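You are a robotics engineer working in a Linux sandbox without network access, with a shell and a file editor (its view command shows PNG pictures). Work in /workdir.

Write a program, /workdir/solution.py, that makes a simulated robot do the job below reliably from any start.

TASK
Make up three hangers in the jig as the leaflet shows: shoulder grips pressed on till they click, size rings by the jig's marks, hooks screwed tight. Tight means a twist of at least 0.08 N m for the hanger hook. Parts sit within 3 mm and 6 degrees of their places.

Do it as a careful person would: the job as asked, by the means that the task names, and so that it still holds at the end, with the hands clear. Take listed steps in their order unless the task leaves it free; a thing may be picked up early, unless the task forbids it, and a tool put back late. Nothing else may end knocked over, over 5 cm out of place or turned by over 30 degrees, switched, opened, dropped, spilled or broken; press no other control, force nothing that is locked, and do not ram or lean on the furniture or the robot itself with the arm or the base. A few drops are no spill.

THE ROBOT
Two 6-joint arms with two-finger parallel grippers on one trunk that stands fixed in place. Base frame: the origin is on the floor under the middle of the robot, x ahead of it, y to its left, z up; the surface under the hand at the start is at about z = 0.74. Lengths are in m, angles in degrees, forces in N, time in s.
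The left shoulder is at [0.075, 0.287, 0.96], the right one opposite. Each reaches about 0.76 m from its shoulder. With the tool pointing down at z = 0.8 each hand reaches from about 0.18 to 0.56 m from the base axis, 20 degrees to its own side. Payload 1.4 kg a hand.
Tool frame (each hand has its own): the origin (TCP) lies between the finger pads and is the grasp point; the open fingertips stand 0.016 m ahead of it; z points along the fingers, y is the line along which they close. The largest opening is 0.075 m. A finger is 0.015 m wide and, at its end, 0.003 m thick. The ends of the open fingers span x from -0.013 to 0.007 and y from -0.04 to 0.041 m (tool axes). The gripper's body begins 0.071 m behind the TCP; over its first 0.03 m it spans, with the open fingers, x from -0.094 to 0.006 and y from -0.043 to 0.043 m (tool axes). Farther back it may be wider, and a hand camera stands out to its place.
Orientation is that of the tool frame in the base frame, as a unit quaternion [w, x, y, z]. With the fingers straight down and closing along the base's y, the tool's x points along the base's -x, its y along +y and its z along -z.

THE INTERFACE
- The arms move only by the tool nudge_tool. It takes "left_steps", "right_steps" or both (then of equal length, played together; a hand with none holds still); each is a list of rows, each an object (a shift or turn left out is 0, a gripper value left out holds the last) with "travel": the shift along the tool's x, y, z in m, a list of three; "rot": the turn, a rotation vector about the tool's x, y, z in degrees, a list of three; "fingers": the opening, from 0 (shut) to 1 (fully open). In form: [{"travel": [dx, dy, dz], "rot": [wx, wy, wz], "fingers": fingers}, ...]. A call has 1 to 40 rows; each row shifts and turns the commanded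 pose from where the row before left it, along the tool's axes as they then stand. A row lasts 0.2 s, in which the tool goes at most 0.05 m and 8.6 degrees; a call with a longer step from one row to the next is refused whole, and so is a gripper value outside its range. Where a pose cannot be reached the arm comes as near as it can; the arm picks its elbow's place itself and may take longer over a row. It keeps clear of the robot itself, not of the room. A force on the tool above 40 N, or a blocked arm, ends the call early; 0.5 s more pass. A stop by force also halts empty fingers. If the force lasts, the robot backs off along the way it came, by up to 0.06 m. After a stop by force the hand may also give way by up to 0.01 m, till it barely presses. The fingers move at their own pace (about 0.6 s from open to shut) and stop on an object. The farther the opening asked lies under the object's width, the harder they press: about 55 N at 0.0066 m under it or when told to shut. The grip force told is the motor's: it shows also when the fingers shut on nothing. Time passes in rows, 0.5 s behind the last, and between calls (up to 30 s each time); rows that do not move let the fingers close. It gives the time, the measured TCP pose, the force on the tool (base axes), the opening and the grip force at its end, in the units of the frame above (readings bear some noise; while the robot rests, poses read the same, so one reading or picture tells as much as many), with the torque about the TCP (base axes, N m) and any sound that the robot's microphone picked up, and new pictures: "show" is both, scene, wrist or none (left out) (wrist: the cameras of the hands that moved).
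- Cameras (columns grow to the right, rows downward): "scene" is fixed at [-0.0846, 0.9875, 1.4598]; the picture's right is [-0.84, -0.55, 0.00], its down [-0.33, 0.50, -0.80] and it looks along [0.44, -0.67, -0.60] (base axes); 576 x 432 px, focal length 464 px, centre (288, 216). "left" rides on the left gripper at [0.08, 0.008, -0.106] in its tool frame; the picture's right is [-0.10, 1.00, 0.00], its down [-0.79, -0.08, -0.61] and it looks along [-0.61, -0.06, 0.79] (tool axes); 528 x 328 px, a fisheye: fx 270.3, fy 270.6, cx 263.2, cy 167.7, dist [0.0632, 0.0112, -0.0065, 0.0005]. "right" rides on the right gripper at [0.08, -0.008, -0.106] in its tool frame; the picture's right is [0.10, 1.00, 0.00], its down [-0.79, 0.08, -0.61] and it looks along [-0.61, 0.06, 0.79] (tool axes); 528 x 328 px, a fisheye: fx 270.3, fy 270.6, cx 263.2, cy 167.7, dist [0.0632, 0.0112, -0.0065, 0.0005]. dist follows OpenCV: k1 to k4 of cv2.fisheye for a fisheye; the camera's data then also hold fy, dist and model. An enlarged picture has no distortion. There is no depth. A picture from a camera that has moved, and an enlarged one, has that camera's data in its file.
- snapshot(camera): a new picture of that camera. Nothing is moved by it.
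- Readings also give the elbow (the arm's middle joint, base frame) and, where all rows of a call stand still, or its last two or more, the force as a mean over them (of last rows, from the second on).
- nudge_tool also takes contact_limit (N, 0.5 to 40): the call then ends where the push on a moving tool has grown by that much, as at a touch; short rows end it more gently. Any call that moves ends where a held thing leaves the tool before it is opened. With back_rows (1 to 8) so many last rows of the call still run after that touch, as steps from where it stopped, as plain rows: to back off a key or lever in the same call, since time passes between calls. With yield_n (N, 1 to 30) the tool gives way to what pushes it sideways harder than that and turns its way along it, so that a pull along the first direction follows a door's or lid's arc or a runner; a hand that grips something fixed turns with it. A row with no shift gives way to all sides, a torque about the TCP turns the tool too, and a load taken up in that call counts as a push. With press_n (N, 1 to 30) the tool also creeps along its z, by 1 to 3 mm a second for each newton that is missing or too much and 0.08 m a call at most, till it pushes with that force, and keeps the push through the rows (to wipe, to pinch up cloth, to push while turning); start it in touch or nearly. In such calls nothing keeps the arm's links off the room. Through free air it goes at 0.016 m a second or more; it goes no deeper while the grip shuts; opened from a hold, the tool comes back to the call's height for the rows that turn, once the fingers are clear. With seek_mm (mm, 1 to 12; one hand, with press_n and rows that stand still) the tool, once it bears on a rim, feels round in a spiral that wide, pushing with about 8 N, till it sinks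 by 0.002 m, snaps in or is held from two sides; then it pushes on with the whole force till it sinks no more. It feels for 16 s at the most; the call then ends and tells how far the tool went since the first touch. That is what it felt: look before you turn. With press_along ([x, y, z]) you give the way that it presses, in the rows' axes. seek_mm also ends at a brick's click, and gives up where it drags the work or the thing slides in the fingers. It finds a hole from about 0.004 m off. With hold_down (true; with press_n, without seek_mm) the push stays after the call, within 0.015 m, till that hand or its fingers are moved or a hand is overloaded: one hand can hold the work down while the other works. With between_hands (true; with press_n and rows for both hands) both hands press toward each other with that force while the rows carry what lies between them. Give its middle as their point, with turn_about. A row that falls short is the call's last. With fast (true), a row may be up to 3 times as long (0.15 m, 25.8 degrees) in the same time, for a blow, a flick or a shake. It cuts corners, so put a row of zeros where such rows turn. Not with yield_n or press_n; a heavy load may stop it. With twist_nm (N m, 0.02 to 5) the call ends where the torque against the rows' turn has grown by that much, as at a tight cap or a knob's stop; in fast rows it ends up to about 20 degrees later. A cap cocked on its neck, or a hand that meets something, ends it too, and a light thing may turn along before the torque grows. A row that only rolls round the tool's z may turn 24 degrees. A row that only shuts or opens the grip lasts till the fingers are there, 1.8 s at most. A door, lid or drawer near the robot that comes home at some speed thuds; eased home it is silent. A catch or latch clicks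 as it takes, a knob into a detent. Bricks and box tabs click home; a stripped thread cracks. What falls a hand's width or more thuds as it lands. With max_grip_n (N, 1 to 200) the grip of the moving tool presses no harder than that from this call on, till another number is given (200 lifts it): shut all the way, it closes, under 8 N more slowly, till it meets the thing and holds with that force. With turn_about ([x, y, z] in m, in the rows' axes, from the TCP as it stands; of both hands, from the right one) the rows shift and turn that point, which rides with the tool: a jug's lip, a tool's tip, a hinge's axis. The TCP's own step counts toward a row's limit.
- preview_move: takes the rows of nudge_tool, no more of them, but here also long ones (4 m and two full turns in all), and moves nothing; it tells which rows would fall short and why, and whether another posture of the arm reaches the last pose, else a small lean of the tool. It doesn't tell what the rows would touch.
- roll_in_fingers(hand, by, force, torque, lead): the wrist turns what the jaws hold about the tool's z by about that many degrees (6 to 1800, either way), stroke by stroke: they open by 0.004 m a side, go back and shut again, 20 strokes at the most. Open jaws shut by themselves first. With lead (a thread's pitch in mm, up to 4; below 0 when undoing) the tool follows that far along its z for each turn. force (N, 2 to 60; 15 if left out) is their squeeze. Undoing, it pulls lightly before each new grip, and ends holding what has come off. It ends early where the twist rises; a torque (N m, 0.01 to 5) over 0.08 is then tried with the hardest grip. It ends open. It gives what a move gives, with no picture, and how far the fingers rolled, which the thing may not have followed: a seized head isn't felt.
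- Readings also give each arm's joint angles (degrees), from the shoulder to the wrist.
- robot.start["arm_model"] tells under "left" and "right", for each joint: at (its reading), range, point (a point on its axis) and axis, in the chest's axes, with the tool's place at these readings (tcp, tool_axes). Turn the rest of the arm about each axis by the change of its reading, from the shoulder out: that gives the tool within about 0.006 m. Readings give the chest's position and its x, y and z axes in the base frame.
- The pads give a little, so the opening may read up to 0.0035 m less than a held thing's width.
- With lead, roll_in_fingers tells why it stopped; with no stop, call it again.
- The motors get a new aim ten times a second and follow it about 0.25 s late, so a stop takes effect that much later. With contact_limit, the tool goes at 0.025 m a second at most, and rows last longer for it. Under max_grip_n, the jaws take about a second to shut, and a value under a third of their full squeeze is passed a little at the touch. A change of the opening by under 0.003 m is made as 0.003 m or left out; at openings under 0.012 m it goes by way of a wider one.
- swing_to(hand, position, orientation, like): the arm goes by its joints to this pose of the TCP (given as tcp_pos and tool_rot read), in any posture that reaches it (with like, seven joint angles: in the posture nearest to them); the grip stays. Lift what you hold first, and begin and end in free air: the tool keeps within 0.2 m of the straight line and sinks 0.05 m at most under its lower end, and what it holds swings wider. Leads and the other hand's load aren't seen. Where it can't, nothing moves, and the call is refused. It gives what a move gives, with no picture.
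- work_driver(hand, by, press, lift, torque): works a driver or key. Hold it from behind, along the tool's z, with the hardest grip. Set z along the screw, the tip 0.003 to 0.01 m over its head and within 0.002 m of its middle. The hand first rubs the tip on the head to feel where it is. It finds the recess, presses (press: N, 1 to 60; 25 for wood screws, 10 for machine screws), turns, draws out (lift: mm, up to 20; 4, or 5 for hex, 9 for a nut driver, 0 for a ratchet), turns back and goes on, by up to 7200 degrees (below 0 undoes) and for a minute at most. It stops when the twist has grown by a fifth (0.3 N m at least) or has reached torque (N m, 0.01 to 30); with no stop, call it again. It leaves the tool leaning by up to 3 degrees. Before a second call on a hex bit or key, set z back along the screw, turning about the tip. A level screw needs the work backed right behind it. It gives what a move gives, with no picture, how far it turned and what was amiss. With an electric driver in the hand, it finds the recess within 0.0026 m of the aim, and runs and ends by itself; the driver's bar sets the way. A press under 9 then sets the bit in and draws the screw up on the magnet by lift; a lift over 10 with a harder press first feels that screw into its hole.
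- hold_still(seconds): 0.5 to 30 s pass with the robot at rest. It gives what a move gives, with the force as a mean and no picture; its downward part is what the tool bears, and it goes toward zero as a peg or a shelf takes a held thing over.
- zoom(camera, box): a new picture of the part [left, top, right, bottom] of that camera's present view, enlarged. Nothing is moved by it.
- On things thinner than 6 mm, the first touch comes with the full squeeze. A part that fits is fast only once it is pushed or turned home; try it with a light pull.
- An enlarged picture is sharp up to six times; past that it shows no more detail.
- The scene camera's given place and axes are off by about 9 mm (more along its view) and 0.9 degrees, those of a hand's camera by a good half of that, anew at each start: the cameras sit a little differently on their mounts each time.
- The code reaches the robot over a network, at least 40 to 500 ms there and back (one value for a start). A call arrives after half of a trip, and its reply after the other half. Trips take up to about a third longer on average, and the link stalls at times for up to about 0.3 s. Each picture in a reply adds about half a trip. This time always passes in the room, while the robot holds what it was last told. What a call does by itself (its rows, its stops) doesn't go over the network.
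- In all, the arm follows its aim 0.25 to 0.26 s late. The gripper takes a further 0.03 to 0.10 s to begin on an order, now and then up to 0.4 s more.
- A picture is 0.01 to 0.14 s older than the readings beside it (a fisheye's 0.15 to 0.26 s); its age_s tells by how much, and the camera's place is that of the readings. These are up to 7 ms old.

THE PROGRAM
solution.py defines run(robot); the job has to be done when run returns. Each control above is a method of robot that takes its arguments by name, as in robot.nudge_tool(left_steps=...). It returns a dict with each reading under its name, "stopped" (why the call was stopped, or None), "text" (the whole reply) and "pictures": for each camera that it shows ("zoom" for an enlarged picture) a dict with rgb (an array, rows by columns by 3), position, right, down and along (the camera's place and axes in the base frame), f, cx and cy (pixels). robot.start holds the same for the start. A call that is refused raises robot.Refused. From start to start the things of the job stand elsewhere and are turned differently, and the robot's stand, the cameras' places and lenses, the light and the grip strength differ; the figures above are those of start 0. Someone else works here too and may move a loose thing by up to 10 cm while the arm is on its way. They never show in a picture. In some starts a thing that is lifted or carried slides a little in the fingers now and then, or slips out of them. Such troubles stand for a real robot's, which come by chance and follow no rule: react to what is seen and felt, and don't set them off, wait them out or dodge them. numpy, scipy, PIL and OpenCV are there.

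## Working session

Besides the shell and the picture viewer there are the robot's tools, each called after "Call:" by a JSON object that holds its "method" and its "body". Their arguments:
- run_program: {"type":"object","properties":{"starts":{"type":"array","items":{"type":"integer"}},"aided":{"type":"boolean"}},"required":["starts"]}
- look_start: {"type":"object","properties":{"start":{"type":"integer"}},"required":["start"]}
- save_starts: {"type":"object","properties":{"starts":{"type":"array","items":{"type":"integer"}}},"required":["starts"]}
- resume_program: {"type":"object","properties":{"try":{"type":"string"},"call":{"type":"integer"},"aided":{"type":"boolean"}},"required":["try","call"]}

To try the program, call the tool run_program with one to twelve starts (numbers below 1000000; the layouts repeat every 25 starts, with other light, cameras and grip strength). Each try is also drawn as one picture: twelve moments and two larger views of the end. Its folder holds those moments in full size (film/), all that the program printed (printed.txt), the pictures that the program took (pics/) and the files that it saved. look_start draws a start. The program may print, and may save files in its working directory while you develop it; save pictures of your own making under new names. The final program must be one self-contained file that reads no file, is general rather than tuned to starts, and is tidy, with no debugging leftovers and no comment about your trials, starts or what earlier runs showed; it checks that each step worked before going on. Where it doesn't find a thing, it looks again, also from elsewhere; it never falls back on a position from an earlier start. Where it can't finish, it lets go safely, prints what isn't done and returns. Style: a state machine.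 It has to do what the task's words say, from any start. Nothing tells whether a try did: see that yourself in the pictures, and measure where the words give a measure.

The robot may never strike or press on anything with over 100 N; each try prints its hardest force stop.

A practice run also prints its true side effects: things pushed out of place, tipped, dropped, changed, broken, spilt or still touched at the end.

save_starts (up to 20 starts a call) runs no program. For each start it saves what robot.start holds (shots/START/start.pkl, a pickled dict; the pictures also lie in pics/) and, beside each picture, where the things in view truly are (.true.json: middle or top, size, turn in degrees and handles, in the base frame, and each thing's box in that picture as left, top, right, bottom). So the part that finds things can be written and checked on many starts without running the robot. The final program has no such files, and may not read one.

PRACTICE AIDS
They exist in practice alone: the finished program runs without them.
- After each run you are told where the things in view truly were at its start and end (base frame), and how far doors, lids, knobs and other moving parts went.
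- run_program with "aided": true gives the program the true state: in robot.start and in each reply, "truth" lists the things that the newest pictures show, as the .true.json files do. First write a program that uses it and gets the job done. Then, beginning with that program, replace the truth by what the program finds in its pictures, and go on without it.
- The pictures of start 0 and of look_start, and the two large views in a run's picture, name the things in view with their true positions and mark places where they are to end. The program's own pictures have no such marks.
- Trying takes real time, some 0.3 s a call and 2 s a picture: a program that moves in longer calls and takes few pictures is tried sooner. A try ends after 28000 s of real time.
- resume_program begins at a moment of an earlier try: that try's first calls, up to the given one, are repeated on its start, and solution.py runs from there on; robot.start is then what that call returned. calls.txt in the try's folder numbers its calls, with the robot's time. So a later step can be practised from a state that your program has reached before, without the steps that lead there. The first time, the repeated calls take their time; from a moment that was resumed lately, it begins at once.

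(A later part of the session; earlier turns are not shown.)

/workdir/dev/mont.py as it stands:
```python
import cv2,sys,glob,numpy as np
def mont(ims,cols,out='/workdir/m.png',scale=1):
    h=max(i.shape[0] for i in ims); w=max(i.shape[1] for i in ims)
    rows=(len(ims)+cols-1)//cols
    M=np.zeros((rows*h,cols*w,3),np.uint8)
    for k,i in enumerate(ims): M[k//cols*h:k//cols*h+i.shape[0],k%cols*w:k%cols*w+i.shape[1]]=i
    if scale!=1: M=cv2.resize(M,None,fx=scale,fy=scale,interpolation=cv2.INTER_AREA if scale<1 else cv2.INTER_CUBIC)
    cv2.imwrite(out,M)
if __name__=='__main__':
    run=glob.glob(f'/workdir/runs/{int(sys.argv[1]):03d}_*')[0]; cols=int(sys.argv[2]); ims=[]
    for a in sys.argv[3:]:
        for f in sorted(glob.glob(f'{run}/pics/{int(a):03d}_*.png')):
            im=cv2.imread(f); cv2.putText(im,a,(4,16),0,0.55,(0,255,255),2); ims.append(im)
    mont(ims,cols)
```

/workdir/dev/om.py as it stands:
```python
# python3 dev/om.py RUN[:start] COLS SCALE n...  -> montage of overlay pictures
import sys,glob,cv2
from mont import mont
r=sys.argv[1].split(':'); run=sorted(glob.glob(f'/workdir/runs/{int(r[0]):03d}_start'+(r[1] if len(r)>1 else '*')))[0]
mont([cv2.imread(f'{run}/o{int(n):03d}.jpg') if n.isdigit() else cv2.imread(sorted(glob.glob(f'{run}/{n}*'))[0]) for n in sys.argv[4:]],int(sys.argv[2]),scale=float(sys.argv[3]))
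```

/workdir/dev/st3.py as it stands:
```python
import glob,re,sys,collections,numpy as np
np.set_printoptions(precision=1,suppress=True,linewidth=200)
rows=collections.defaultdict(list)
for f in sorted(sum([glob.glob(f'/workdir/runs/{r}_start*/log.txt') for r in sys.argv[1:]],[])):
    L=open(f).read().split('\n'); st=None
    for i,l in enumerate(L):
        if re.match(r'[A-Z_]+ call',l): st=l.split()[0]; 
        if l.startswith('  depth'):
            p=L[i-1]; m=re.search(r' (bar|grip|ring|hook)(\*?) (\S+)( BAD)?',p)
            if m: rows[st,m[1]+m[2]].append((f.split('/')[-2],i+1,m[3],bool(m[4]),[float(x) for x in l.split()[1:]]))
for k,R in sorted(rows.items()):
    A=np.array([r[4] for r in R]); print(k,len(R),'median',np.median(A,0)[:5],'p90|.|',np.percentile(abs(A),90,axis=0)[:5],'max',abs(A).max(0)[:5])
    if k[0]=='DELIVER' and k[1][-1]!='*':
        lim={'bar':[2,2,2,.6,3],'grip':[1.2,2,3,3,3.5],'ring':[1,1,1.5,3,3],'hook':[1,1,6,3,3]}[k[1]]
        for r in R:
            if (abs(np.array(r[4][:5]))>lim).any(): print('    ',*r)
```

Call:
{"method": "run_program", "body": {"starts": [38,39,40,41,42,43,44,51,52,54,56,59]}}

```text
start 38: the program ran to its end; ended at 2993 s after 1939 calls; force stops 0; side effects: none; picture: runs/042_start38/film.png
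truly, at the start (base frame, m): hanger bar middle [0.525, 0.504, 0.746], turned 180.0 degrees; red size ring middle [0.369, -0.19, 0.747], turned 152.0 degrees; hanger bar middle [0.616, 0.613, 0.746], turned -179.0 degrees; green size ring middle [0.431, -0.234, 0.747], turned 121.0 degrees; hanger bar middle [0.501, -0.051, 0.746], turned -1.0 degrees; yellow size ring middle [0.48, -0.157, 0.747], turned -17.0 degrees; hanger hook middle [0.626, -0.234, 0.794], turned -99.0 degrees; shoulder grip middle [0.378, 0.317, 0.748], turned -30.0 degrees; shoulder grip middle [0.35, 0.389, 0.748], turned 12.0 degrees; hanger hook middle [0.557, -0.222, 0.794], turned -99.0 degrees; shoulder grip middle [0.397, 0.203, 0.748], turned -76.0 degrees; shoulder grip middle [0.347, 0.214, 0.748], turned 66.0 degrees; hanger hook middle [0.488, -0.211, 0.794], turned -99.0 degrees; shoulder grip middle [0.373, 0.136, 0.748], turned -88.0 degrees; shoulder grip middle [0.335, 0.038, 0.748], turned 117.0 degrees; scrap tray middle [0.52, -0.62, 0.755], turned -90.0 degrees
truly, at the end (base frame, m): hanger bar middle [0.615, 0.22, 0.819], turned 90.0 degrees; red size ring middle [0.616, 0.22, 0.851], turned 148.0 degrees; hanger bar middle [0.546, 0.22, 0.82], turned 90.0 degrees; green size ring middle [0.547, 0.22, 0.851], turned 146.0 degrees; hanger bar middle [0.475, 0.22, 0.819], turned 90.0 degrees; yellow size ring middle [0.475, 0.221, 0.851], turned -14.0 degrees; hanger hook middle [0.475, 0.22, 0.9], turned -90.0 degrees; shoulder grip middle [0.545, 0.064, 0.789], turned -90.0 degrees; shoulder grip middle [0.476, 0.376, 0.789], turned 90.0 degrees; hanger hook middle [0.549, 0.22, 0.9], turned -71.0 degrees; shoulder grip middle [0.614, 0.064, 0.789], turned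 -90.0 degrees; shoulder grip middle [0.474, 0.064, 0.789], turned 90.0 degrees; hanger hook middle [0.615, 0.22, 0.9], turned -91.0 degrees; shoulder grip middle [0.616, 0.376, 0.789], turned -91.0 degrees; shoulder grip middle [0.545, 0.376, 0.789], turned 90.0 degrees
DELIVER: the bar is not to be seen at its spot
PICK: the fingers did not get the hook
All three hangers are made up.
calls 1939 cpu 311 done 15 MB 151

start 39: the program ran to its end; ended at 2422 s after 1660 calls; force stops 0; side effects: none; picture: runs/042_start39/film.png
truly, at the start (base frame, m): hanger bar middle [0.429, 0.488, 0.746], turned -179.0 degrees; red size ring middle [0.288, -0.172, 0.747], turned 120.0 degrees; hanger bar middle [0.412, 0.624, 0.746], turned -174.0 degrees; green size ring middle [0.295, -0.26, 0.747], turned -156.0 degrees; hanger bar middle [0.432, -0.072, 0.746], turned 3.0 degrees; yellow size ring middle [0.378, -0.182, 0.747], turned -93.0 degrees; hanger hook middle [0.643, -0.229, 0.794], turned -97.0 degrees; shoulder grip middle [0.293, 0.294, 0.748], turned -23.0 degrees; shoulder grip middle [0.243, 0.238, 0.748], turned -19.0 degrees; hanger hook middle [0.573, -0.22, 0.794], turned -97.0 degrees; shoulder grip middle [0.316, 0.166, 0.748], turned -48.0 degrees; shoulder grip middle [0.252, 0.168, 0.748], turned -179.0 degrees; hanger hook middle [0.504, -0.212, 0.794], turned -97.0 degrees; shoulder grip middle [0.265, 0.09, 0.748], turned -2.0 degrees; shoulder grip middle [0.257, 0.025, 0.748], turned -38.0 degrees; hook holder middle [0.573, -0.22, 0.751], turned -97.0 degrees
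truly, at the end (base frame, m): hanger bar middle [0.516, 0.22, 0.82], turned 90.0 degrees; red size ring middle [0.517, 0.22, 0.851], turned 138.0 degrees; hanger bar middle [0.445, 0.219, 0.819], turned 90.0 degrees; green size ring middle [0.445, 0.22, 0.851], turned -104.0 degrees; hanger bar middle [0.375, 0.22, 0.819], turned 90.0 degrees; yellow size ring middle [0.374, 0.22, 0.851], turned -78.0 degrees; hanger hook middle [0.375, 0.22, 0.9], turned -86.0 degrees; shoulder grip middle [0.446, 0.375, 0.789], turned -90.0 degrees; shoulder grip middle [0.375, 0.376, 0.789], turned -91.0 degrees; hanger hook middle [0.519, 0.22, 0.9], turned -75.0 degrees; shoulder grip middle [0.374, 0.064, 0.789], turned 90.0 degrees; shoulder grip middle [0.444, 0.063, 0.789], turned -90.0 degrees; hanger hook middle [0.445, 0.219, 0.9], turned -103.0 degrees; shoulder grip middle [0.515, 0.376, 0.789], turned 90.0 degrees; shoulder grip middle [0.515, 0.064, 0.789], turned 90.0 degrees
All three hangers are made up.
calls 1660 cpu 268 done 15 MB 150

start 40: the program ran to its end; ended at 2675 s after 1787 calls; force stops 0; side effects: none; picture: runs/042_start40/film.png
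truly, at the start (base frame, m): hanger bar middle [0.496, 0.546, 0.746], turned -178.0 degrees; red size ring middle [0.46, -0.104, 0.747], turned -24.0 degrees; hanger bar middle [0.511, 0.679, 0.746], turned 174.0 degrees; green size ring middle [0.407, -0.194, 0.747], turned 108.0 degrees; hanger bar middle [0.528, -0.016, 0.746], turned -1.0 degrees; yellow size ring middle [0.379, -0.097, 0.747], turned -98.0 degrees; hanger hook middle [0.673, -0.153, 0.794], turned -104.0 degrees; shoulder grip middle [0.307, 0.408, 0.748], turned -92.0 degrees; shoulder grip middle [0.36, 0.424, 0.748], turned 78.0 degrees; hanger hook middle [0.605, -0.136, 0.794], turned -104.0 degrees; shoulder grip middle [0.341, 0.329, 0.748], turned -36.0 degrees; shoulder grip middle [0.292, 0.207, 0.748], turned -48.0 degrees; hanger hook middle [0.537, -0.119, 0.794], turned -104.0 degrees; shoulder grip middle [0.363, 0.251, 0.748], turned 132.0 degrees; shoulder grip middle [0.279, 0.108, 0.748], turned -37.0 degrees; scrap tray middle [0.47, -0.57, 0.755], turned -90.0 degrees
truly, at the end (base frame, m): hanger bar middle [0.495, 0.27, 0.819], turned 90.0 degrees; red size ring middle [0.562, 0.27, 0.851], turned 21.0 degrees; hanger bar middle [0.564, 0.271, 0.82], turned 90.0 degrees; green size ring middle [0.494, 0.27, 0.851], turned 130.0 degrees; hanger bar middle [0.425, 0.27, 0.819], turned 90.0 degrees; yellow size ring middle [0.425, 0.27, 0.851], turned -98.0 degrees; hanger hook middle [0.425, 0.27, 0.9], turned -90.0 degrees; shoulder grip middle [0.495, 0.426, 0.789], turned -90.0 degrees; shoulder grip middle [0.565, 0.427, 0.789], turned 90.0 degrees; hanger hook middle [0.495, 0.27, 0.9], turned -55.0 degrees; shoulder grip middle [0.565, 0.115, 0.789], turned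 -90.0 degrees; shoulder grip middle [0.495, 0.114, 0.789], turned -90.0 degrees; hanger hook middle [0.561, 0.271, 0.9], turned -92.0 degrees; shoulder grip middle [0.424, 0.114, 0.789], turned 90.0 degrees; shoulder grip middle [0.426, 0.426, 0.789], turned 90.0 degrees
DELIVER: the left arm did not arrive
PICK: the grip is not where it was
All three hangers are made up.
calls 1787 cpu 276 done 15 MB 151

start 41: the program ran to its end; ended at 2913 s after 1840 calls; force stops 0; side effects: none; picture: runs/042_start41/film.png
truly, at the start (base frame, m): hanger bar middle [0.425, 0.554, 0.746], turned 180.0 degrees; red size ring middle [0.288, -0.205, 0.747], turned -79.0 degrees; hanger bar middle [0.435, 0.695, 0.746], turned -169.0 degrees; green size ring middle [0.298, -0.137, 0.747], turned -30.0 degrees; hanger bar middle [0.487, -0.038, 0.746], turned 0.0 degrees; yellow size ring middle [0.366, -0.149, 0.747], turned 75.0 degrees; hanger hook middle [0.6, -0.174, 0.794], turned -91.0 degrees; shoulder grip middle [0.293, 0.349, 0.748], turned -44.0 degrees; shoulder grip middle [0.288, 0.442, 0.748], turned 71.0 degrees; hanger hook middle [0.53, -0.173, 0.794], turned -91.0 degrees; shoulder grip middle [0.267, 0.29, 0.748], turned -17.0 degrees; shoulder grip middle [0.293, 0.128, 0.748], turned -89.0 degrees; hanger hook middle [0.46, -0.172, 0.794], turned -91.0 degrees; shoulder grip middle [0.299, 0.196, 0.748], turned -111.0 degrees; shoulder grip middle [0.25, 0.074, 0.748], turned 118.0 degrees; hook holder middle [0.53, -0.173, 0.751], turned -91.0 degrees
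truly, at the end (base frame, m): hanger bar middle [0.445, 0.271, 0.819], turned 90.0 degrees; red size ring middle [0.514, 0.27, 0.851], turned -64.0 degrees; hanger bar middle [0.375, 0.27, 0.819], turned 90.0 degrees; green size ring middle [0.444, 0.271, 0.851], turned -11.0 degrees; hanger bar middle [0.515, 0.27, 0.819], turned -90.0 degrees; yellow size ring middle [0.375, 0.27, 0.851], turned 67.0 degrees; hanger hook middle [0.375, 0.27, 0.9], turned -102.0 degrees; shoulder grip middle [0.374, 0.114, 0.789], turned -90.0 degrees; shoulder grip middle [0.444, 0.115, 0.789], turned -90.0 degrees; hanger hook middle [0.445, 0.27, 0.9], turned -74.0 degrees; shoulder grip middle [0.514, 0.114, 0.789], turned -89.0 degrees; shoulder grip middle [0.516, 0.426, 0.789], turned -90.0 degrees; hanger hook middle [0.515, 0.27, 0.9], turned -89.0 degrees; shoulder grip middle [0.376, 0.426, 0.789], turned 90.0 degrees; shoulder grip middle [0.445, 0.427, 0.789], turned -90.0 degrees; scrap tray middle [0.42, -0.57, 0.755], turned -90.0 degrees
DELIVER: the left arm did not arrive
All three hangers are made up.
calls 1840 cpu 374 done 15 MB 149

start 42: the program ran to its end; ended at 2719 s after 1718 calls; force stops 0; side effects: none; picture: runs/042_start42/film.png
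truly, at the start (base frame, m): hanger bar middle [0.425, 0.504, 0.746], turned 180.0 degrees; red size ring middle [0.331, -0.249, 0.747], turned 164.0 degrees; hanger bar middle [0.414, 0.653, 0.746], turned -171.0 degrees; green size ring middle [0.276, -0.183, 0.747], turned -156.0 degrees; hanger bar middle [0.449, -0.082, 0.746], turned -3.0 degrees; yellow size ring middle [0.377, -0.212, 0.747], turned -138.0 degrees; hanger hook middle [0.585, -0.213, 0.794], turned -102.0 degrees; shoulder grip middle [0.321, 0.4, 0.748], turned 140.0 degrees; shoulder grip middle [0.301, 0.325, 0.748], turned -75.0 degrees; hanger hook middle [0.517, -0.198, 0.794], turned -102.0 degrees; shoulder grip middle [0.234, 0.272, 0.748], turned -83.0 degrees; shoulder grip middle [0.302, 0.217, 0.748], turned -155.0 degrees; hanger hook middle [0.448, -0.184, 0.794], turned -102.0 degrees; shoulder grip middle [0.304, 0.144, 0.748], turned 7.0 degrees; shoulder grip middle [0.273, 0.044, 0.748], turned 63.0 degrees; scrap tray middle [0.42, -0.62, 0.755], turned -90.0 degrees
truly, at the end (base frame, m): hanger bar middle [0.516, 0.22, 0.82], turned 90.0 degrees; red size ring middle [0.516, 0.221, 0.851], turned 177.0 degrees; hanger bar middle [0.445, 0.22, 0.82], turned 90.0 degrees; green size ring middle [0.445, 0.221, 0.851], turned -108.0 degrees; hanger bar middle [0.375, 0.22, 0.819], turned 90.0 degrees; yellow size ring middle [0.374, 0.22, 0.851], turned -141.0 degrees; hanger hook middle [0.375, 0.22, 0.9], turned -88.0 degrees; shoulder grip middle [0.375, 0.064, 0.789], turned 90.0 degrees; shoulder grip middle [0.445, 0.064, 0.789], turned -90.0 degrees; hanger hook middle [0.517, 0.22, 0.9], turned -68.0 degrees; shoulder grip middle [0.375, 0.376, 0.789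], turned 90.0 degrees; shoulder grip middle [0.515, 0.376, 0.789], turned -90.0 degrees; hanger hook middle [0.446, 0.22, 0.9], turned -100.0 degrees; shoulder grip middle [0.514, 0.064, 0.789], turned 90.0 degrees; shoulder grip middle [0.445, 0.376, 0.789], turned -90.0 degrees
All three hangers are made up.
calls 1718 cpu 271 done 15 MB 150

start 43: the program ran to its end; ended at 1026 s after 763 calls; force stops 0; side effects: none; picture: runs/042_start43/film.png
truly, at the start (base frame, m): hanger bar middle [0.425, 0.504, 0.746], turned 180.0 degrees; red size ring middle [0.402, -0.175, 0.747], turned 12.0 degrees; hanger bar middle [0.472, 0.647, 0.746], turned 173.0 degrees; green size ring middle [0.27, -0.13, 0.747], turned -91.0 degrees; hanger bar middle [0.432, -0.047, 0.746], turned -2.0 degrees; yellow size ring middle [0.422, -0.261, 0.747], turned -166.0 degrees; hanger hook middle [0.624, -0.197, 0.794], turned -100.0 degrees; shoulder grip middle [0.25, 0.421, 0.748], turned -110.0 degrees; shoulder grip middle [0.281, 0.339, 0.748], turned -177.0 degrees; hanger hook middle [0.555, -0.184, 0.794], turned -100.0 degrees; shoulder grip middle [0.327, 0.104, 0.748], turned -85.0 degrees; shoulder grip middle [0.275, 0.115, 0.748], turned 52.0 degrees; hanger hook middle [0.487, -0.172, 0.794], turned -100.0 degrees; shoulder grip middle [0.241, 0.193, 0.748], turned 153.0 degrees; shoulder grip middle [0.318, 0.04, 0.748], turned -92.0 degrees; scrap tray middle [0.42, -0.62, 0.755], turned -90.0 degrees
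truly, at the end (base frame, m): hanger bar middle [0.515, 0.22, 0.819], turned 90.0 degrees; red size ring middle [0.402, -0.175, 0.747], turned 12.0 degrees; hanger bar middle [0.445, 0.221, 0.819], turned 90.0 degrees; green size ring middle [0.27, -0.13, 0.747], turned -91.0 degrees; hanger bar middle [0.375, 0.219, 0.819], turned 90.0 degrees; hanger hook middle [0.624, -0.197, 0.794], turned -100.0 degrees; shoulder grip middle [0.253, 0.424, 0.748], turned -119.0 degrees; shoulder grip middle [0.515, 0.064, 0.789], turned 90.0 degrees; hanger hook middle [0.555, -0.184, 0.794], turned -100.0 degrees; shoulder grip middle [0.375, 0.375, 0.789], turned 90.0 degrees; shoulder grip middle [0.445, 0.377, 0.789], turned -90.0 degrees; hanger hook middle [0.487, -0.172, 0.794], turned -100.0 degrees; shoulder grip middle [0.515, 0.376, 0.789], turned -90.0 degrees
CHOOSE: no arm can bring a grip to its place
Not done: the right grip of the near hanger, the ring of the far hange
calls 763 cpu 158 done 8 MB 148

start 44: the program ran to its end; ended at 3078 s after 1801 calls; force stops 0; side effects: none; picture: runs/042_start44/film.png
truly, at the start (base frame, m): hanger bar middle [0.551, 0.537, 0.746], turned -179.0 degrees; red size ring middle [0.285, -0.173, 0.747], turned -175.0 degrees; hanger bar middle [0.565, 0.691, 0.746], turned 174.0 degrees; green size ring middle [0.43, -0.256, 0.747], turned 81.0 degrees; hanger bar middle [0.461, -0.01, 0.746], turned -5.0 degrees; yellow size ring middle [0.391, -0.184, 0.747], turned 102.0 degrees; hanger hook middle [0.625, -0.12, 0.794], turned -84.0 degrees; shoulder grip middle [0.356, 0.412, 0.748], turned 104.0 degrees; shoulder grip middle [0.31, 0.386, 0.748], turned -174.0 degrees; hanger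 hook middle [0.555, -0.127, 0.794], turned -84.0 degrees; shoulder grip middle [0.349, 0.341, 0.748], turned -165.0 degrees; shoulder grip middle [0.35, 0.292, 0.748], turned -171.0 degrees; hanger hook middle [0.486, -0.134, 0.794], turned -84.0 degrees; shoulder grip middle [0.318, 0.21, 0.748], turned 113.0 degrees; shoulder grip middle [0.322, 0.15, 0.748], turned 170.0 degrees; scrap tray middle [0.47, -0.57, 0.755], turned -90.0 degrees
truly, at the end (base frame, m): hanger bar middle [0.565, 0.27, 0.819], turned 90.0 degrees; red size ring middle [0.565, 0.27, 0.851], turned -108.0 degrees; hanger bar middle [0.495, 0.27, 0.819], turned 90.0 degrees; green size ring middle [0.496, 0.27, 0.851], turned 75.0 degrees; hanger bar middle [0.425, 0.271, 0.819], turned 90.0 degrees; yellow size ring middle [0.426, 0.271, 0.851], turned 122.0 degrees; hanger hook middle [0.495, 0.27, 0.9], turned -57.0 degrees; shoulder grip middle [0.564, 0.114, 0.789], turned 90.0 degrees; shoulder grip middle [0.494, 0.114, 0.789], turned 90.0 degrees; hanger hook middle [0.425, 0.27, 0.9], turned -71.0 degrees; shoulder grip middle [0.424, 0.115, 0.789], turned -90.0 degrees; shoulder grip middle [0.426, 0.427, 0.789], turned -90.0 degrees; hanger hook middle [0.565, 0.27, 0.9], turned -1.0 degrees; shoulder grip middle [0.496, 0.426, 0.789], turned 90.0 degrees; shoulder grip middle [0.566, 0.426, 0.789], turned -90.0 degrees
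All three hangers are made up.
calls 1801 cpu 271 done 15 MB 151

start 51: the program ran to its end; ended at 2921 s after 2031 calls; force stops 0; side effects: none; picture: runs/042_start51/film.png
truly, at the start (base frame, m): hanger bar middle [0.6, 0.349, 0.746], turned -178.0 degrees; red size ring middle [0.446, -0.389, 0.747], turned 17.0 degrees; hanger bar middle [0.578, 0.48, 0.746], turned 179.0 degrees; green size ring middle [0.392, -0.306, 0.747], turned 146.0 degrees; hanger bar middle [0.573, -0.203, 0.746], turned -1.0 degrees; yellow size ring middle [0.512, -0.426, 0.747], turned -67.0 degrees; hanger hook middle [0.648, -0.313, 0.794], turned -91.0 degrees; shoulder grip middle [0.385, 0.252, 0.748], turned -84.0 degrees; shoulder grip middle [0.436, 0.238, 0.748], turned 166.0 degrees; hanger hook middle [0.578, -0.312, 0.794], turned -91.0 degrees; shoulder grip middle [0.443, 0.091, 0.748], turned -126.0 degrees; shoulder grip middle [0.376, 0.093, 0.748], turned -49.0 degrees; hanger hook middle [0.508, -0.312, 0.794], turned -91.0 degrees; shoulder grip middle [0.406, 0.028, 0.748], turned 171.0 degrees; shoulder grip middle [0.397, -0.022, 0.748], turned 70.0 degrees
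truly, at the end (base frame, m): hanger bar middle [0.595, 0.07, 0.819], turned 90.0 degrees; red size ring middle [0.668, 0.07, 0.851], turned 49.0 degrees; hanger bar middle [0.666, 0.07, 0.82], turned 90.0 degrees; green size ring middle [0.595, 0.069, 0.851], turned 142.0 degrees; hanger bar middle [0.526, 0.07, 0.82], turned 90.0 degrees; yellow size ring middle [0.527, 0.07, 0.851], turned -26.0 degrees; shoulder grip middle [0.525, 0.226, 0.789], turned -90.0 degrees; shoulder grip middle [0.595, -0.086, 0.789], turned 91.0 degrees; hanger hook middle [0.669, 0.07, 0.9], turned -103.0 degrees; shoulder grip middle [0.525, -0.086, 0.789], turned -90.0 degrees; shoulder grip middle [0.665, -0.086, 0.789], turned -90.0 degrees; hanger hook middle [0.595, 0.07, 0.9], turned -120.0 degrees; shoulder grip middle [0.595, 0.226, 0.789], turned -90.0 degrees; shoulder grip middle [0.665, 0.226, 0.789], turned 90.0 degrees
All three hangers are made up.
calls 2031 cpu 316 done 15 MB 150

start 52: the program ran to its end; ended at 2822 s after 1790 calls; force stops 0; side effects: none; picture: runs/042_start52/film.png
truly, at the start (base frame, m): hanger bar middle [0.463, 0.593, 0.746], turned -178.0 degrees; red size ring middle [0.456, -0.207, 0.747], turned 18.0 degrees; hanger bar middle [0.483, 0.743, 0.746], turned 178.0 degrees; green size ring middle [0.31, -0.137, 0.747], turned 3.0 degrees; hanger bar middle [0.473, 0.044, 0.746], turned -11.0 degrees; yellow size ring middle [0.331, -0.063, 0.747], turned 1.0 degrees; hanger hook middle [0.696, -0.079, 0.794], turned -86.0 degrees; shoulder grip middle [0.35, 0.441, 0.748], turned 58.0 degrees; shoulder grip middle [0.328, 0.377, 0.748], turned 156.0 degrees; hanger hook middle [0.627, -0.083,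 0.794], turned -86.0 degrees; shoulder grip middle [0.287, 0.262, 0.748], turned -64.0 degrees; shoulder grip middle [0.299, 0.325, 0.748], turned 1.0 degrees; hanger hook middle [0.557, -0.088, 0.794], turned -86.0 degrees; shoulder grip middle [0.364, 0.311, 0.748], turned 178.0 degrees; shoulder grip middle [0.325, 0.176, 0.748], turned -104.0 degrees; hook holder middle [0.627, -0.083, 0.751], turned -86.0 degrees
truly, at the end (base frame, m): hanger bar middle [0.495, 0.32, 0.82], turned 90.0 degrees; red size ring middle [0.565, 0.321, 0.851], turned 35.0 degrees; hanger bar middle [0.425, 0.321, 0.819], turned 90.0 degrees; green size ring middle [0.495, 0.32, 0.851], turned 36.0 degrees; hanger bar middle [0.565, 0.32, 0.819], turned 90.0 degrees; yellow size ring middle [0.425, 0.32, 0.851], turned 43.0 degrees; hanger hook middle [0.425, 0.32, 0.9], turned -43.0 degrees; shoulder grip middle [0.566, 0.476, 0.789], turned 89.0 degrees; shoulder grip middle [0.564, 0.164, 0.789], turned 90.0 degrees; hanger hook middle [0.493, 0.32, 0.9], turned -169.0 degrees; shoulder grip middle [0.426, 0.477, 0.789], turned -90.0 degrees; shoulder grip middle [0.495, 0.164, 0.789], turned -91.0 degrees; hanger hook middle [0.565, 0.32, 0.9], turned -90.0 degrees; shoulder grip middle [0.496, 0.476, 0.789], turned -90.0 degrees
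All three hangers are made up.
calls 1790 cpu 284 done 15 MB 152

start 54: the program ran to its end; ended at 2813 s after 1737 calls; force stops 0; side effects: none; picture: runs/042_start54/film.png
truly, at the start (base frame, m): hanger bar middle [0.425, 0.504, 0.746], turned 180.0 degrees; red size ring middle [0.27, -0.212, 0.747], turned -135.0 degrees; hanger bar middle [0.428, 0.632, 0.746], turned 174.0 degrees; green size ring middle [0.298, -0.275, 0.747], turned -67.0 degrees; hanger bar middle [0.434, -0.102, 0.746], turned 4.0 degrees; yellow size ring middle [0.338, -0.213, 0.747], turned 93.0 degrees; hanger hook middle [0.57, -0.212, 0.794], turned -88.0 degrees; shoulder grip middle [0.262, 0.408, 0.748], turned -65.0 degrees; shoulder grip middle [0.256, 0.353, 0.748], turned 132.0 degrees; hanger hook middle [0.5, -0.215, 0.794], turned -88.0 degrees; shoulder grip middle [0.267, 0.255, 0.748], turned -61.0 degrees; shoulder grip middle [0.245, 0.188, 0.748], turned -110.0 degrees; hanger hook middle [0.43, -0.218, 0.794], turned -88.0 degrees; shoulder grip middle [0.294, 0.166, 0.748], turned 108.0 degrees; shoulder grip middle [0.295, -0.003, 0.748], turned 132.0 degrees; hook holder middle [0.5, -0.215, 0.751], turned -88.0 degrees
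truly, at the end (base frame, m): hanger bar middle [0.375, 0.221, 0.819], turned 90.0 degrees; red size ring middle [0.515, 0.221, 0.851], turned -117.0 degrees; hanger bar middle [0.445, 0.219, 0.819], turned 90.0 degrees; green size ring middle [0.445, 0.219, 0.851], turned 0.0 degrees; hanger bar middle [0.515, 0.22, 0.819], turned -90.0 degrees; yellow size ring middle [0.374, 0.221, 0.851], turned 94.0 degrees; hanger hook middle [0.445, 0.219, 0.9], turned -101.0 degrees; shoulder grip middle [0.375, 0.377, 0.789], turned -90.0 degrees; shoulder grip middle [0.374, 0.065, 0.789], turned 90.0 degrees; hanger hook middle [0.515, 0.22, 0.9], turned -88.0 degrees; shoulder grip middle [0.514, 0.064, 0.789], turned 90.0 degrees; shoulder grip middle [0.445, 0.063, 0.789], turned -89.0 degrees; hanger hook middle [0.375, 0.22, 0.9], turned -87.0 degrees; shoulder grip middle [0.446, 0.375, 0.789], turned -90.0 degrees; shoulder grip middle [0.516, 0.376, 0.789], turned -90.0 degrees
All three hangers are made up.
calls 1737 cpu 335 done 15 MB 151

start 56: the program ran to its end; ended at 4353 s after 2861 calls; force stops 0; side effects: none; picture: runs/042_start56/film.png
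truly, at the start (base frame, m): hanger bar middle [0.475, 0.504, 0.746], turned 180.0 degrees; red size ring middle [0.424, -0.312, 0.747], turned -2.0 degrees; hanger bar middle [0.496, 0.642, 0.746], turned -175.0 degrees; green size ring middle [0.349, -0.099, 0.747], turned -63.0 degrees; hanger bar middle [0.568, -0.094, 0.746], turned 4.0 degrees; yellow size ring middle [0.349, -0.186, 0.747], turned -24.0 degrees; hanger hook middle [0.625, -0.216, 0.794], turned -95.0 degrees; shoulder grip middle [0.352, 0.363, 0.748], turned 21.0 degrees; shoulder grip middle [0.353, 0.246, 0.748], turned -110.0 degrees; hanger hook middle [0.555, -0.21, 0.794], turned -95.0 degrees; shoulder grip middle [0.303, 0.245, 0.748], turned -119.0 degrees; shoulder grip middle [0.303, 0.169, 0.748], turned -8.0 degrees; hanger hook middle [0.486, -0.203, 0.794], turned -95.0 degrees; shoulder grip middle [0.356, 0.123, 0.748], turned 176.0 degrees; shoulder grip middle [0.34, -0.008, 0.748], turned 138.0 degrees; hook holder middle [0.555, -0.21, 0.751], turned -95.0 degrees
truly, at the end (base frame, m): hanger bar middle [0.565, 0.22, 0.819], turned 90.0 degrees; red size ring middle [0.565, 0.22, 0.851], turned 139.0 degrees; hanger bar middle [0.495, 0.22, 0.819], turned 90.0 degrees; green size ring middle [0.495, 0.221, 0.851], turned -61.0 degrees; hanger bar middle [0.425, 0.22, 0.819], turned 90.0 degrees; yellow size ring middle [0.426, 0.22, 0.851], turned -9.0 degrees; hanger hook middle [0.45, 0.196, 0.756], turned -1.0 degrees; shoulder grip middle [0.496, 0.376, 0.789], turned 90.0 degrees; shoulder grip middle [0.564, 0.064, 0.789], turned -91.0 degrees; hanger hook middle [0.495, 0.22, 0.9], turned -89.0 degrees; shoulder grip middle [0.425, 0.376, 0.789], turned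 -90.0 degrees; shoulder grip middle [0.566, 0.376, 0.789], turned 90.0 degrees; hanger hook middle [0.565, 0.22, 0.9], turned -86.0 degrees; shoulder grip middle [0.425, 0.064, 0.789], turned -90.0 degrees; shoulder grip middle [0.495, 0.064, 0.789], turned -91.0 degrees
DELIVER: the hook does not sit well in the fingers
RECOVER: the hook slipped out of the fingers
SURVEY: not all are found: hook
Not done: the hook of the near hanger
calls 2861 cpu 591 done 14 MB 151

start 59: the program ran to its end; ended at 3450 s after 1998 calls; force stops 0; side effects: none; picture: runs/042_start59/film.png
truly, at the start (base frame, m): hanger bar middle [0.557, 0.44, 0.746], turned 178.0 degrees; red size ring middle [0.392, -0.223, 0.747], turned -18.0 degrees; hanger bar middle [0.595, 0.58, 0.746], turned 178.0 degrees; green size ring middle [0.459, -0.339, 0.747], turned -161.0 degrees; hanger bar middle [0.573, -0.11, 0.746], turned 0.0 degrees; yellow size ring middle [0.559, -0.188, 0.747], turned -166.0 degrees; hanger hook middle [0.636, -0.241, 0.794], turned -88.0 degrees; shoulder grip middle [0.442, 0.282, 0.748], turned 28.0 degrees; shoulder grip middle [0.395, 0.197, 0.748], turned -147.0 degrees; hanger hook middle [0.566, -0.244, 0.794], turned -88.0 degrees; shoulder grip middle [0.469, 0.204, 0.748], turned 70.0 degrees; shoulder grip middle [0.442, 0.114, 0.748], turned 35.0 degrees; hanger hook middle [0.496, -0.246, 0.794], turned -88.0 degrees; shoulder grip middle [0.397, 0.062, 0.748], turned 11.0 degrees; shoulder grip middle [0.432, 0.0, 0.748], turned 172.0 degrees; scrap tray middle [0.57, -0.67, 0.755], turned -90.0 degrees
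truly, at the end (base frame, m): hanger bar middle [0.665, 0.169, 0.819], turned 90.0 degrees; red size ring middle [0.665, 0.169, 0.851], turned -16.0 degrees; hanger bar middle [0.595, 0.17, 0.819], turned 90.0 degrees; green size ring middle [0.595, 0.171, 0.851], turned -114.0 degrees; hanger bar middle [0.526, 0.17, 0.82], turned 90.0 degrees; yellow size ring middle [0.527, 0.171, 0.851], turned -158.0 degrees; hanger hook middle [0.595, 0.17, 0.9], turned -88.0 degrees; shoulder grip middle [0.525, 0.014, 0.789], turned 90.0 degrees; shoulder grip middle [0.594, 0.014, 0.789], turned -90.0 degrees; hanger hook middle [0.529, 0.17, 0.9], turned -122.0 degrees; shoulder grip middle [0.664, 0.013, 0.789], turned 90.0 degrees; shoulder grip middle [0.665, 0.325, 0.789], turned 90.0 degrees; hanger hook middle [0.665, 0.169, 0.9], turned -177.0 degrees; shoulder grip middle [0.596, 0.326, 0.789], turned 90.0 degrees; shoulder grip middle [0.525, 0.326, 0.789], turned -90.0 degrees
All three hangers are made up.
calls 1998 cpu 350 done 15 MB 165
```

```bash
cd /workdir; python3 dev/st3.py 042; for s in 43 56; do echo == $s; grep -n -E "^!!|^PICK|STOPPED|TEXT" runs/042_start$s/log.txt | tail -12 | cut -c1-200; done
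```

```text
('DELIVER', 'bar') 36 median [-0.4 -0.1  0.3  0.   0.3] p90|.| [0.9 0.6 0.4 0.1 0.6] max [1.2 0.8 0.5 0.2 1.1]
('DELIVER', 'bar*') 44 median [-0.5 -0.1  0.2  0.   0.3] p90|.| [20.9  1.  24.2  0.6  4.8] max [25.7  5.9 26.7  1.7  7.7]
('DELIVER', 'grip') 71 median [ 0.  -0.1  1.3 -0.1 -0.1] p90|.| [0.8 0.8 1.7 1.5 1.8] max [0.9 1.9 3.1 2.4 3.8]
     042_start41 543 0.87/299/0.99/5 False [-0.2, -1.9, 3.1, -1.5, 0.4, 0.2]
     042_start59 440 0.84/382/0.99/5 False [0.9, 0.2, 2.0, 0.1, -3.8, -0.3]
('DELIVER', 'grip*') 85 median [ 0.   0.   4.8 -0.1 -0.1] p90|.| [0.7 1.1 6.8 1.1 1.9] max [1.2 2.6 7.7 1.8 3. ]
('DELIVER', 'hook') 32 median [-0.1  0.1  3.6  0.2  0.1] p90|.| [0.9 0.7 3.9 1.  1.3] max [1.2 1.  4.2 2.8 2.1]
     042_start51 658 0.77/517/0.97/5 False [-1.2, -1.0, 3.1, 2.8, 1.3, 0.1]
('DELIVER', 'hook*') 34 median [0.2 0.  3.7 0.2 0.2] p90|.| [1.1 0.6 6.3 1.9 0.6] max [ 2.5  1.7 10.9  3.5  3. ]
('DELIVER', 'ring') 33 median [ 0.2 -0.2  0.1  0.2  0.3] p90|.| [0.6 0.6 0.5 0.5 0.7] max [0.9 0.7 0.8 0.8 1. ]
('DELIVER', 'ring*') 33 median [-0.5  0.3 14.   2.   3.5] p90|.| [ 0.8  0.8 16.   3.4  4.5] max [ 0.9  1.  18.1  5.4  5.6]
('FASTEN', 'grip') 71 median [0.  0.  1.3 0.  0. ] p90|.| [0.5 0.5 1.6 0.4 0.5] max [1.  0.8 1.8 1.2 3. ]
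('FASTEN', 'hook') 311 median [-0.2  0.2  2.6 -0.1  0.2] p90|.| [0.5 0.4 4.1 0.4 0.5] max [2.5 0.7 4.9 2.4 3.1]
('INSPECT', 'bar') 30 median [-0.5 -0.3 -0.1  0.1  0.3] p90|.| [0.9 0.8 0.6 0.3 1.6] max [1.5 1.2 1.  0.4 2.5]
('INSPECT', 'grip') 60 median [-0.1  0.  -0.4  0.   0.1] p90|.| [0.4 0.2 0.6 0.4 1.2] max [0.6 0.3 0.8 0.5 2.2]
('INSPECT', 'hook') 30 median [0.  0.1 0.8 0.1 0.2] p90|.| [0.4 0.4 1.1 0.5 0.6] max [0.8 0.5 1.3 0.7 1.7]
('INSPECT', 'ring') 30 median [-0.1 -0.1  0.2  0.1  0.5] p90|.| [0.4 0.5 0.8 0.4 0.7] max [0.5 0.8 1.1 1.1 1. ]
== 43
477:!! CHOOSE: no arm can bring a grip to its place
480:!! CHOOSE: no arm can bring a grip to its place
483:!! CHOOSE: no arm can bring a grip to its place
486:!! CHOOSE: no arm can bring a grip to its place
489:!! CHOOSE: no arm can bring a grip to its place
492:!! CHOOSE: no arm can bring a grip to its place
495:!! CHOOSE: no arm can bring a grip to its place
498:!! CHOOSE: no arm can bring a grip to its place
501:!! CHOOSE: no arm can bring a grip to its place
504:!! CHOOSE: no arm can bring a grip to its place
507:!! Not done: the right grip of the near hanger, the ring of the far hanger, the ring of the middle hanger, the ring of the near hanger, the hook of the far hanger, the hook of the middle hanger, t
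508:!! calls 763 cpu 158 done 8 MB 148
== 56
1022:!! SURVEY: not all are found: hook
1085:!! SURVEY: not all are found: hook
1155:!! SURVEY: not all are found: hook
1239:!! SURVEY: not all are found: hook
1316:!! SURVEY: not all are found: hook
1393:!! SURVEY: not all are found: hook
1477:!! SURVEY: not all are found: hook
1553:!! SURVEY: not all are found: hook
1630:!! SURVEY: not all are found: hook
1707:!! SURVEY: not all are found: hook
1710:!! Not done: the hook of the near hanger
1711:!! calls 2861 cpu 591 done 14 MB 151
```

```bash
cd /workdir && awk '/^PICK.*hook of the near/{f=1} f' runs/042_start56/log.txt | head -40 | cut -c1-200; for s in 38 40 41; do echo == $s; grep -B7 -A3 -E "^!! [A-Z]+:" runs/042_start$s/log.txt | cut -c1-200; done
```

```text
PICK call 1411 cpu 236 [the hook of the near hanger] hook at 0.603 -0.209 right w48 final tilt 54>54
  o586 c1417 r hook 0.80/266/0.89/1 | -3.1 -2.6 0.4 -0.4 -0.5 -0.9
  o587 c1420 r hook 0.80/260/0.89/1 | 1.1 0.7 0.3 -0.1 -0.7 1.4
  o588 c1423 r hook 0.81/254/0.89/1 | 0.2 -0.6 0.4 -0.2 -0.3 -0.2
  gap 43.7 off -0.4 0.8 -0.4 0.1 0.2 -0.4 q 21 63 61 25 136 -3
  o589 c1434 r hook* 0.85/224/0.99/4 | 0.4 0.9 0.5 -1.0 -0.4 0.3
DELIVER call 1434 cpu 238 [the hook of the near hanger] 
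  o590 c1437 r jig 0.91/700/0.74/1 | -0.1 -0.6 -0.0 -0.0 0.0 -0.1
  o591 c1438 r hook* 0.86/215/0.96/0 | -1.3 0.6 -0.0 0.5 0.9 0.1
  o592 c1441 r jig 0.82/700/0.50/6 | -1.1 0.5 -0.1 -0.0 0.0 0.1
  o593 c1442 r hook* 0.53/218/0.41/27 BAD | -0.8 -0.3 -5.5 1.8 3.3 -0.9
  o594 c1442 r hook* 0.54/212/0.53/2 BAD | -2.0 -15.3 -4.0 -12.8 4.0 -3.0
!! DELIVER: the hook does not sit well in the fingers
RECOVER call 1442 cpu 242 [the hook of the near hanger] 
!! RECOVER: the hook slipped out of the fingers
RECOVER call 1444 cpu 242 [the hook of the near hanger] 
CHOOSE call 1449 cpu 242 [the hook of the near hanger] 
SURVEY call 1449 cpu 242 [the hook of the near hanger] 
  o595 c1452 r holder 0.97/347/0.89/4 | -1.5 0.4 -1.3 -0.1 -0.5 -0.9
  o596 c1453 r hook 0.18/276/0.00/4 BAD | -1.6 3.7 0.1 0.0 0.2 3.0
  o597 c1454 r hook 0.21/171/0.00/3 BAD | -0.6 3.8 -0.1 0.3 0.1 7.8
  o598 c1455 r hook 0.14/177/0.00/3 BAD | -0.1 3.7 -0.1 -0.6 -0.1 -0.3
  o599 c1460 l holder 0.92/369/0.89/1 | 0.4 1.9 0.3 0.2 -0.1 0.3
  o600 c1461 l hook 0.14/252/0.00/4 BAD | -4.3 -0.8 -0.1 0.1 -0.2 -2.1
  o601 c1462 l hook 0.11/205/0.00/5 BAD | 1.8 3.8 -0.4 -0.3 -1.3 -4.2
  o602 c1463 l hook 0.14/245/0.00/12 BAD | -5.6 -1.1 -1.5 -0.0 -1.1 2.9
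  o603 c1468 r holder 0.96/347/0.89/1 | -1.7 -0.6 -0.2 0.2 -0.0 -0.2
  o604 c1469 r hook 0.14/270/0.00/4 BAD | -4.0 0.7 0.4 -0.7 -0.0 -2.9
  o605 c1470 r hook 0.14/246/0.00/5 BAD | 4.2 -0.7 0.3 -0.6 1.3 -1.3
  o606 c1471 r hook 0.15/253/0.00/8 BAD | -4.2 1.4 -0.4 1.1 -2.2 -11.7
  o607 c1476 l holder 0.95/369/0.89/4 | 3.5 -0.4 -1.3 0.0 -0.3 0.2
  o608 c1477 l hook 0.11/247/0.00/9 BAD | -2.0 1.3 -1.1 2.5 -1.7 10.5
  o609 c1478 l hook 0.15/249/0.09/5 BAD | 0.3 -4.4 0.6 -0.5 0.5 5.6
  o610 c1479 l hook 0.26/118/0.00/18 BAD | -7.0 -2.3 -1.5 1.9 0.0 5.5
  o611 c1484 r holder 0.96/345/0.89/7 | -1.4 -3.1 -1.5 -0.3 -0.6 -0.2
  o612 c1485 r hook 0.10/258/0.00/0 BAD | 0.2 -0.0 0.0 -0.1 -0.9 3.2
  o613 c1486 r hook 0.18/210/0.00/5 BAD | -3.0 -2.4 0.0 0.6 -1.7 14.7
  o614 c1487 r hook 0.25/93/0.00/4 BAD | 0.5 4.4 -0.1 -0.6 -0.6 0.7
  o615 c1492 l holder 0.96/343/0.89/2 | -0.3 2.1 -0.1 -0.4 -0.1 0.4
  o616 c1493 l hook 0.24/203/0.00/14 BAD | 3.7 -0.3 -1.5 -2.5 2.5 2.6
== 38
  o193 c393 l jig 0.88/386/0.85/2 | -0.3 -0.6 -0.3 -0.0 0.1 0.0
  o194 c396 r jig 0.73/700/0.40/3 BAD | 0.7 0.7 1.0 0.1 -0.1 0.0
  o195 c396 l bar* 0.85/253/0.89/4 | -3.5 -0.0 0.3 0.3 -0.0 -2.2
  depth -22.6 -1.8 25.0 -1.6 6.3 -2.4
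  o196 c399 l jig 0.89/388/0.85/3 | -0.2 -0.9 -0.4 -0.0 0.1 -0.0
  o197 c400 r jig 0.79/699/0.56/4 | 0.8 0.7 1.1 0.1 -0.1 0.0
  o198,199 c400 l bar* 0.55/610/0.56/4 BAD | -3.1 -1.3 -0.3 -0.4 0.1 1.7
!! DELIVER: the bar is not to be seen at its spot
RECOVER call 400 cpu 77 [the bar of the near hanger] 
  o200 c404 l bar* 0.90/225/0.81/1 | -1.8 -0.8 -0.2 -0.6 1.9 -0.0
CHOOSE call 408 cpu 77 [the bar of the near hanger] 
--
  depth -0.2 0.2 1.0 -0.2 0.5 113.2
CHOOSE call 1648 cpu 271 [the hook of the near hanger] 
PICK call 1648 cpu 271 [the hook of the near hanger] hook at 0.636 -0.219 right w48 final tilt 61>61
  o637 c1654 r hook 0.74/247/0.89/2 | -4.3 -1.3 1.1 -0.2 -0.2 -0.6
  o638 c1657 r hook 0.79/248/0.89/1 | 0.5 -0.5 0.2 -0.4 -1.1 0.1
  o639 c1660 r hook 0.79/237/0.90/1 | 0.7 -0.3 0.0 -0.4 -0.9 0.2
  gap 39.7 off -1.1 0.7 0.1 0.4 -0.4 -0.2 q 20 58 77 2 139 -14
!! PICK: the fingers did not get the hook
RECOVER call 1668 cpu 274 [the hook of the near hanger] 
CHOOSE call 1673 cpu 274 [the hook of the near hanger] 
SURVEY call 1673 cpu 274 [the hook of the near hanger] 
== 40
  o182 c396 r jig 0.88/700/0.55/5 | -0.6 -0.1 -0.2 -0.0 0.0 0.0
  o183,184 c396 l bar* 0.91/645/0.73/9 | 4.9 0.1 0.2 0.1 -3.4 -1.4
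  miss -4.39 0.49 0.00 -0.16 3.07 1.50 q 6 -3 155 -31 94 5
  o185 c401 l jig 0.90/418/0.91/5 | -0.4 -1.1 -0.5 -0.1 0.1 -0.1
  o186 c402 r jig 0.83/700/0.63/7 | -0.7 -0.1 -0.3 -0.0 0.0 0.1
  o187,188 c402 l bar* 0.93/595/0.78/10 | -5.7 -0.5 -0.2 -0.3 2.4 -1.2
  depth -23.9 -0.5 26.5 0.4 3.8 -0.5
!! DELIVER: the left arm did not arrive
RECOVER call 405 cpu 78 [the bar of the near hanger] 
  o189 c410 l bar* 0.94/228/0.80/3 | -4.0 -0.4 -0.2 -0.2 1.6 -1.0
CHOOSE call 414 cpu 78 [the bar of the near hanger] 
--
  o208 c448 r jig 0.90/700/0.70/4 | 0.2 0.5 0.9 0.1 -0.1 0.0
  o209,210 c448 l bar 0.90/706/0.63/2 | -1.2 -0.3 0.3 -0.0 1.1 -0.7
  depth 1.2 0.2 0.3 -0.0 -1.1 0.5
FASTEN call 448 cpu 85 [the bar of the near hanger] 
CHOOSE call 448 cpu 85 [the left grip of the far hanger] 
PICK call 448 cpu 86 [the left grip of the far hanger] grip at 0.313 0.431 left w32 final tilt 22>22
  o211 c454 l grip 0.53/74/0.86/52 BAD | 42.4 4.2 -0.1 -0.1 -0.6 7.0
!! PICK: the grip is not where it was
RECOVER call 454 cpu 86 [the left grip of the far hanger] 
CHOOSE call 459 cpu 86 [the left grip of the far hanger] 
SURVEY call 459 cpu 86 [the left grip of the far hanger] 
== 41
  o199,200 c347 l bar* 0.88/730/0.44/2 | -1.8 -0.3 0.1 -0.3 1.6 1.0
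  miss 2.05 0.63 0.00 0.16 -1.94 -1.08 q 6 5 159 -55 93 3
  lined 6 0.84 -0.47 0.00 -0.23 -0.22 -0.21
  o201 c354 l jig 0.90/254/0.94/3 | -0.2 -1.2 0.0 0.0 0.0 -0.1
  o202 c355 r jig 0.87/665/0.97/12 | -0.3 0.8 0.8 0.1 -0.1 0.0
  o203,204 c355 l bar* 0.83/727/0.41/0 | -0.6 -0.2 -0.1 0.0 0.3 0.4
  miss 1.23 -1.60 0.00 -0.32 -0.51 -0.76 q 5 6 160 -59 92 2
!! DELIVER: the left arm did not arrive
RECOVER call 358 cpu 86 [the bar of the middle hanger] 
  o205 c363 l bar* 0.93/288/0.81/1 | 3.4 0.2 0.5 0.1 -2.3 -0.2
CHOOSE call 367 cpu 86 [the bar of the middle hanger] 
```

```bash
cd /workdir && python3 dev/om.py 042:56 3 0.9 586 588 589 591 593 594; grep -h -A5 "^PICK.*hook" runs/042_start*/log.txt runs/036_start*/log.txt | grep -E "^PICK|gap" | sed -e 's/.*\] hook at//' | paste - - | awk '{print}' | cut -c1-150 | sort -k9 | awk '{print $3,$4,$7,$9,"|",$11,$12,$13,$14,$15,$16,"|",$18,$19,$20,$21,$22,$23}' | sort -k4 -n | head -70 | column -c 200
```

```text
bash: column: command not found
```

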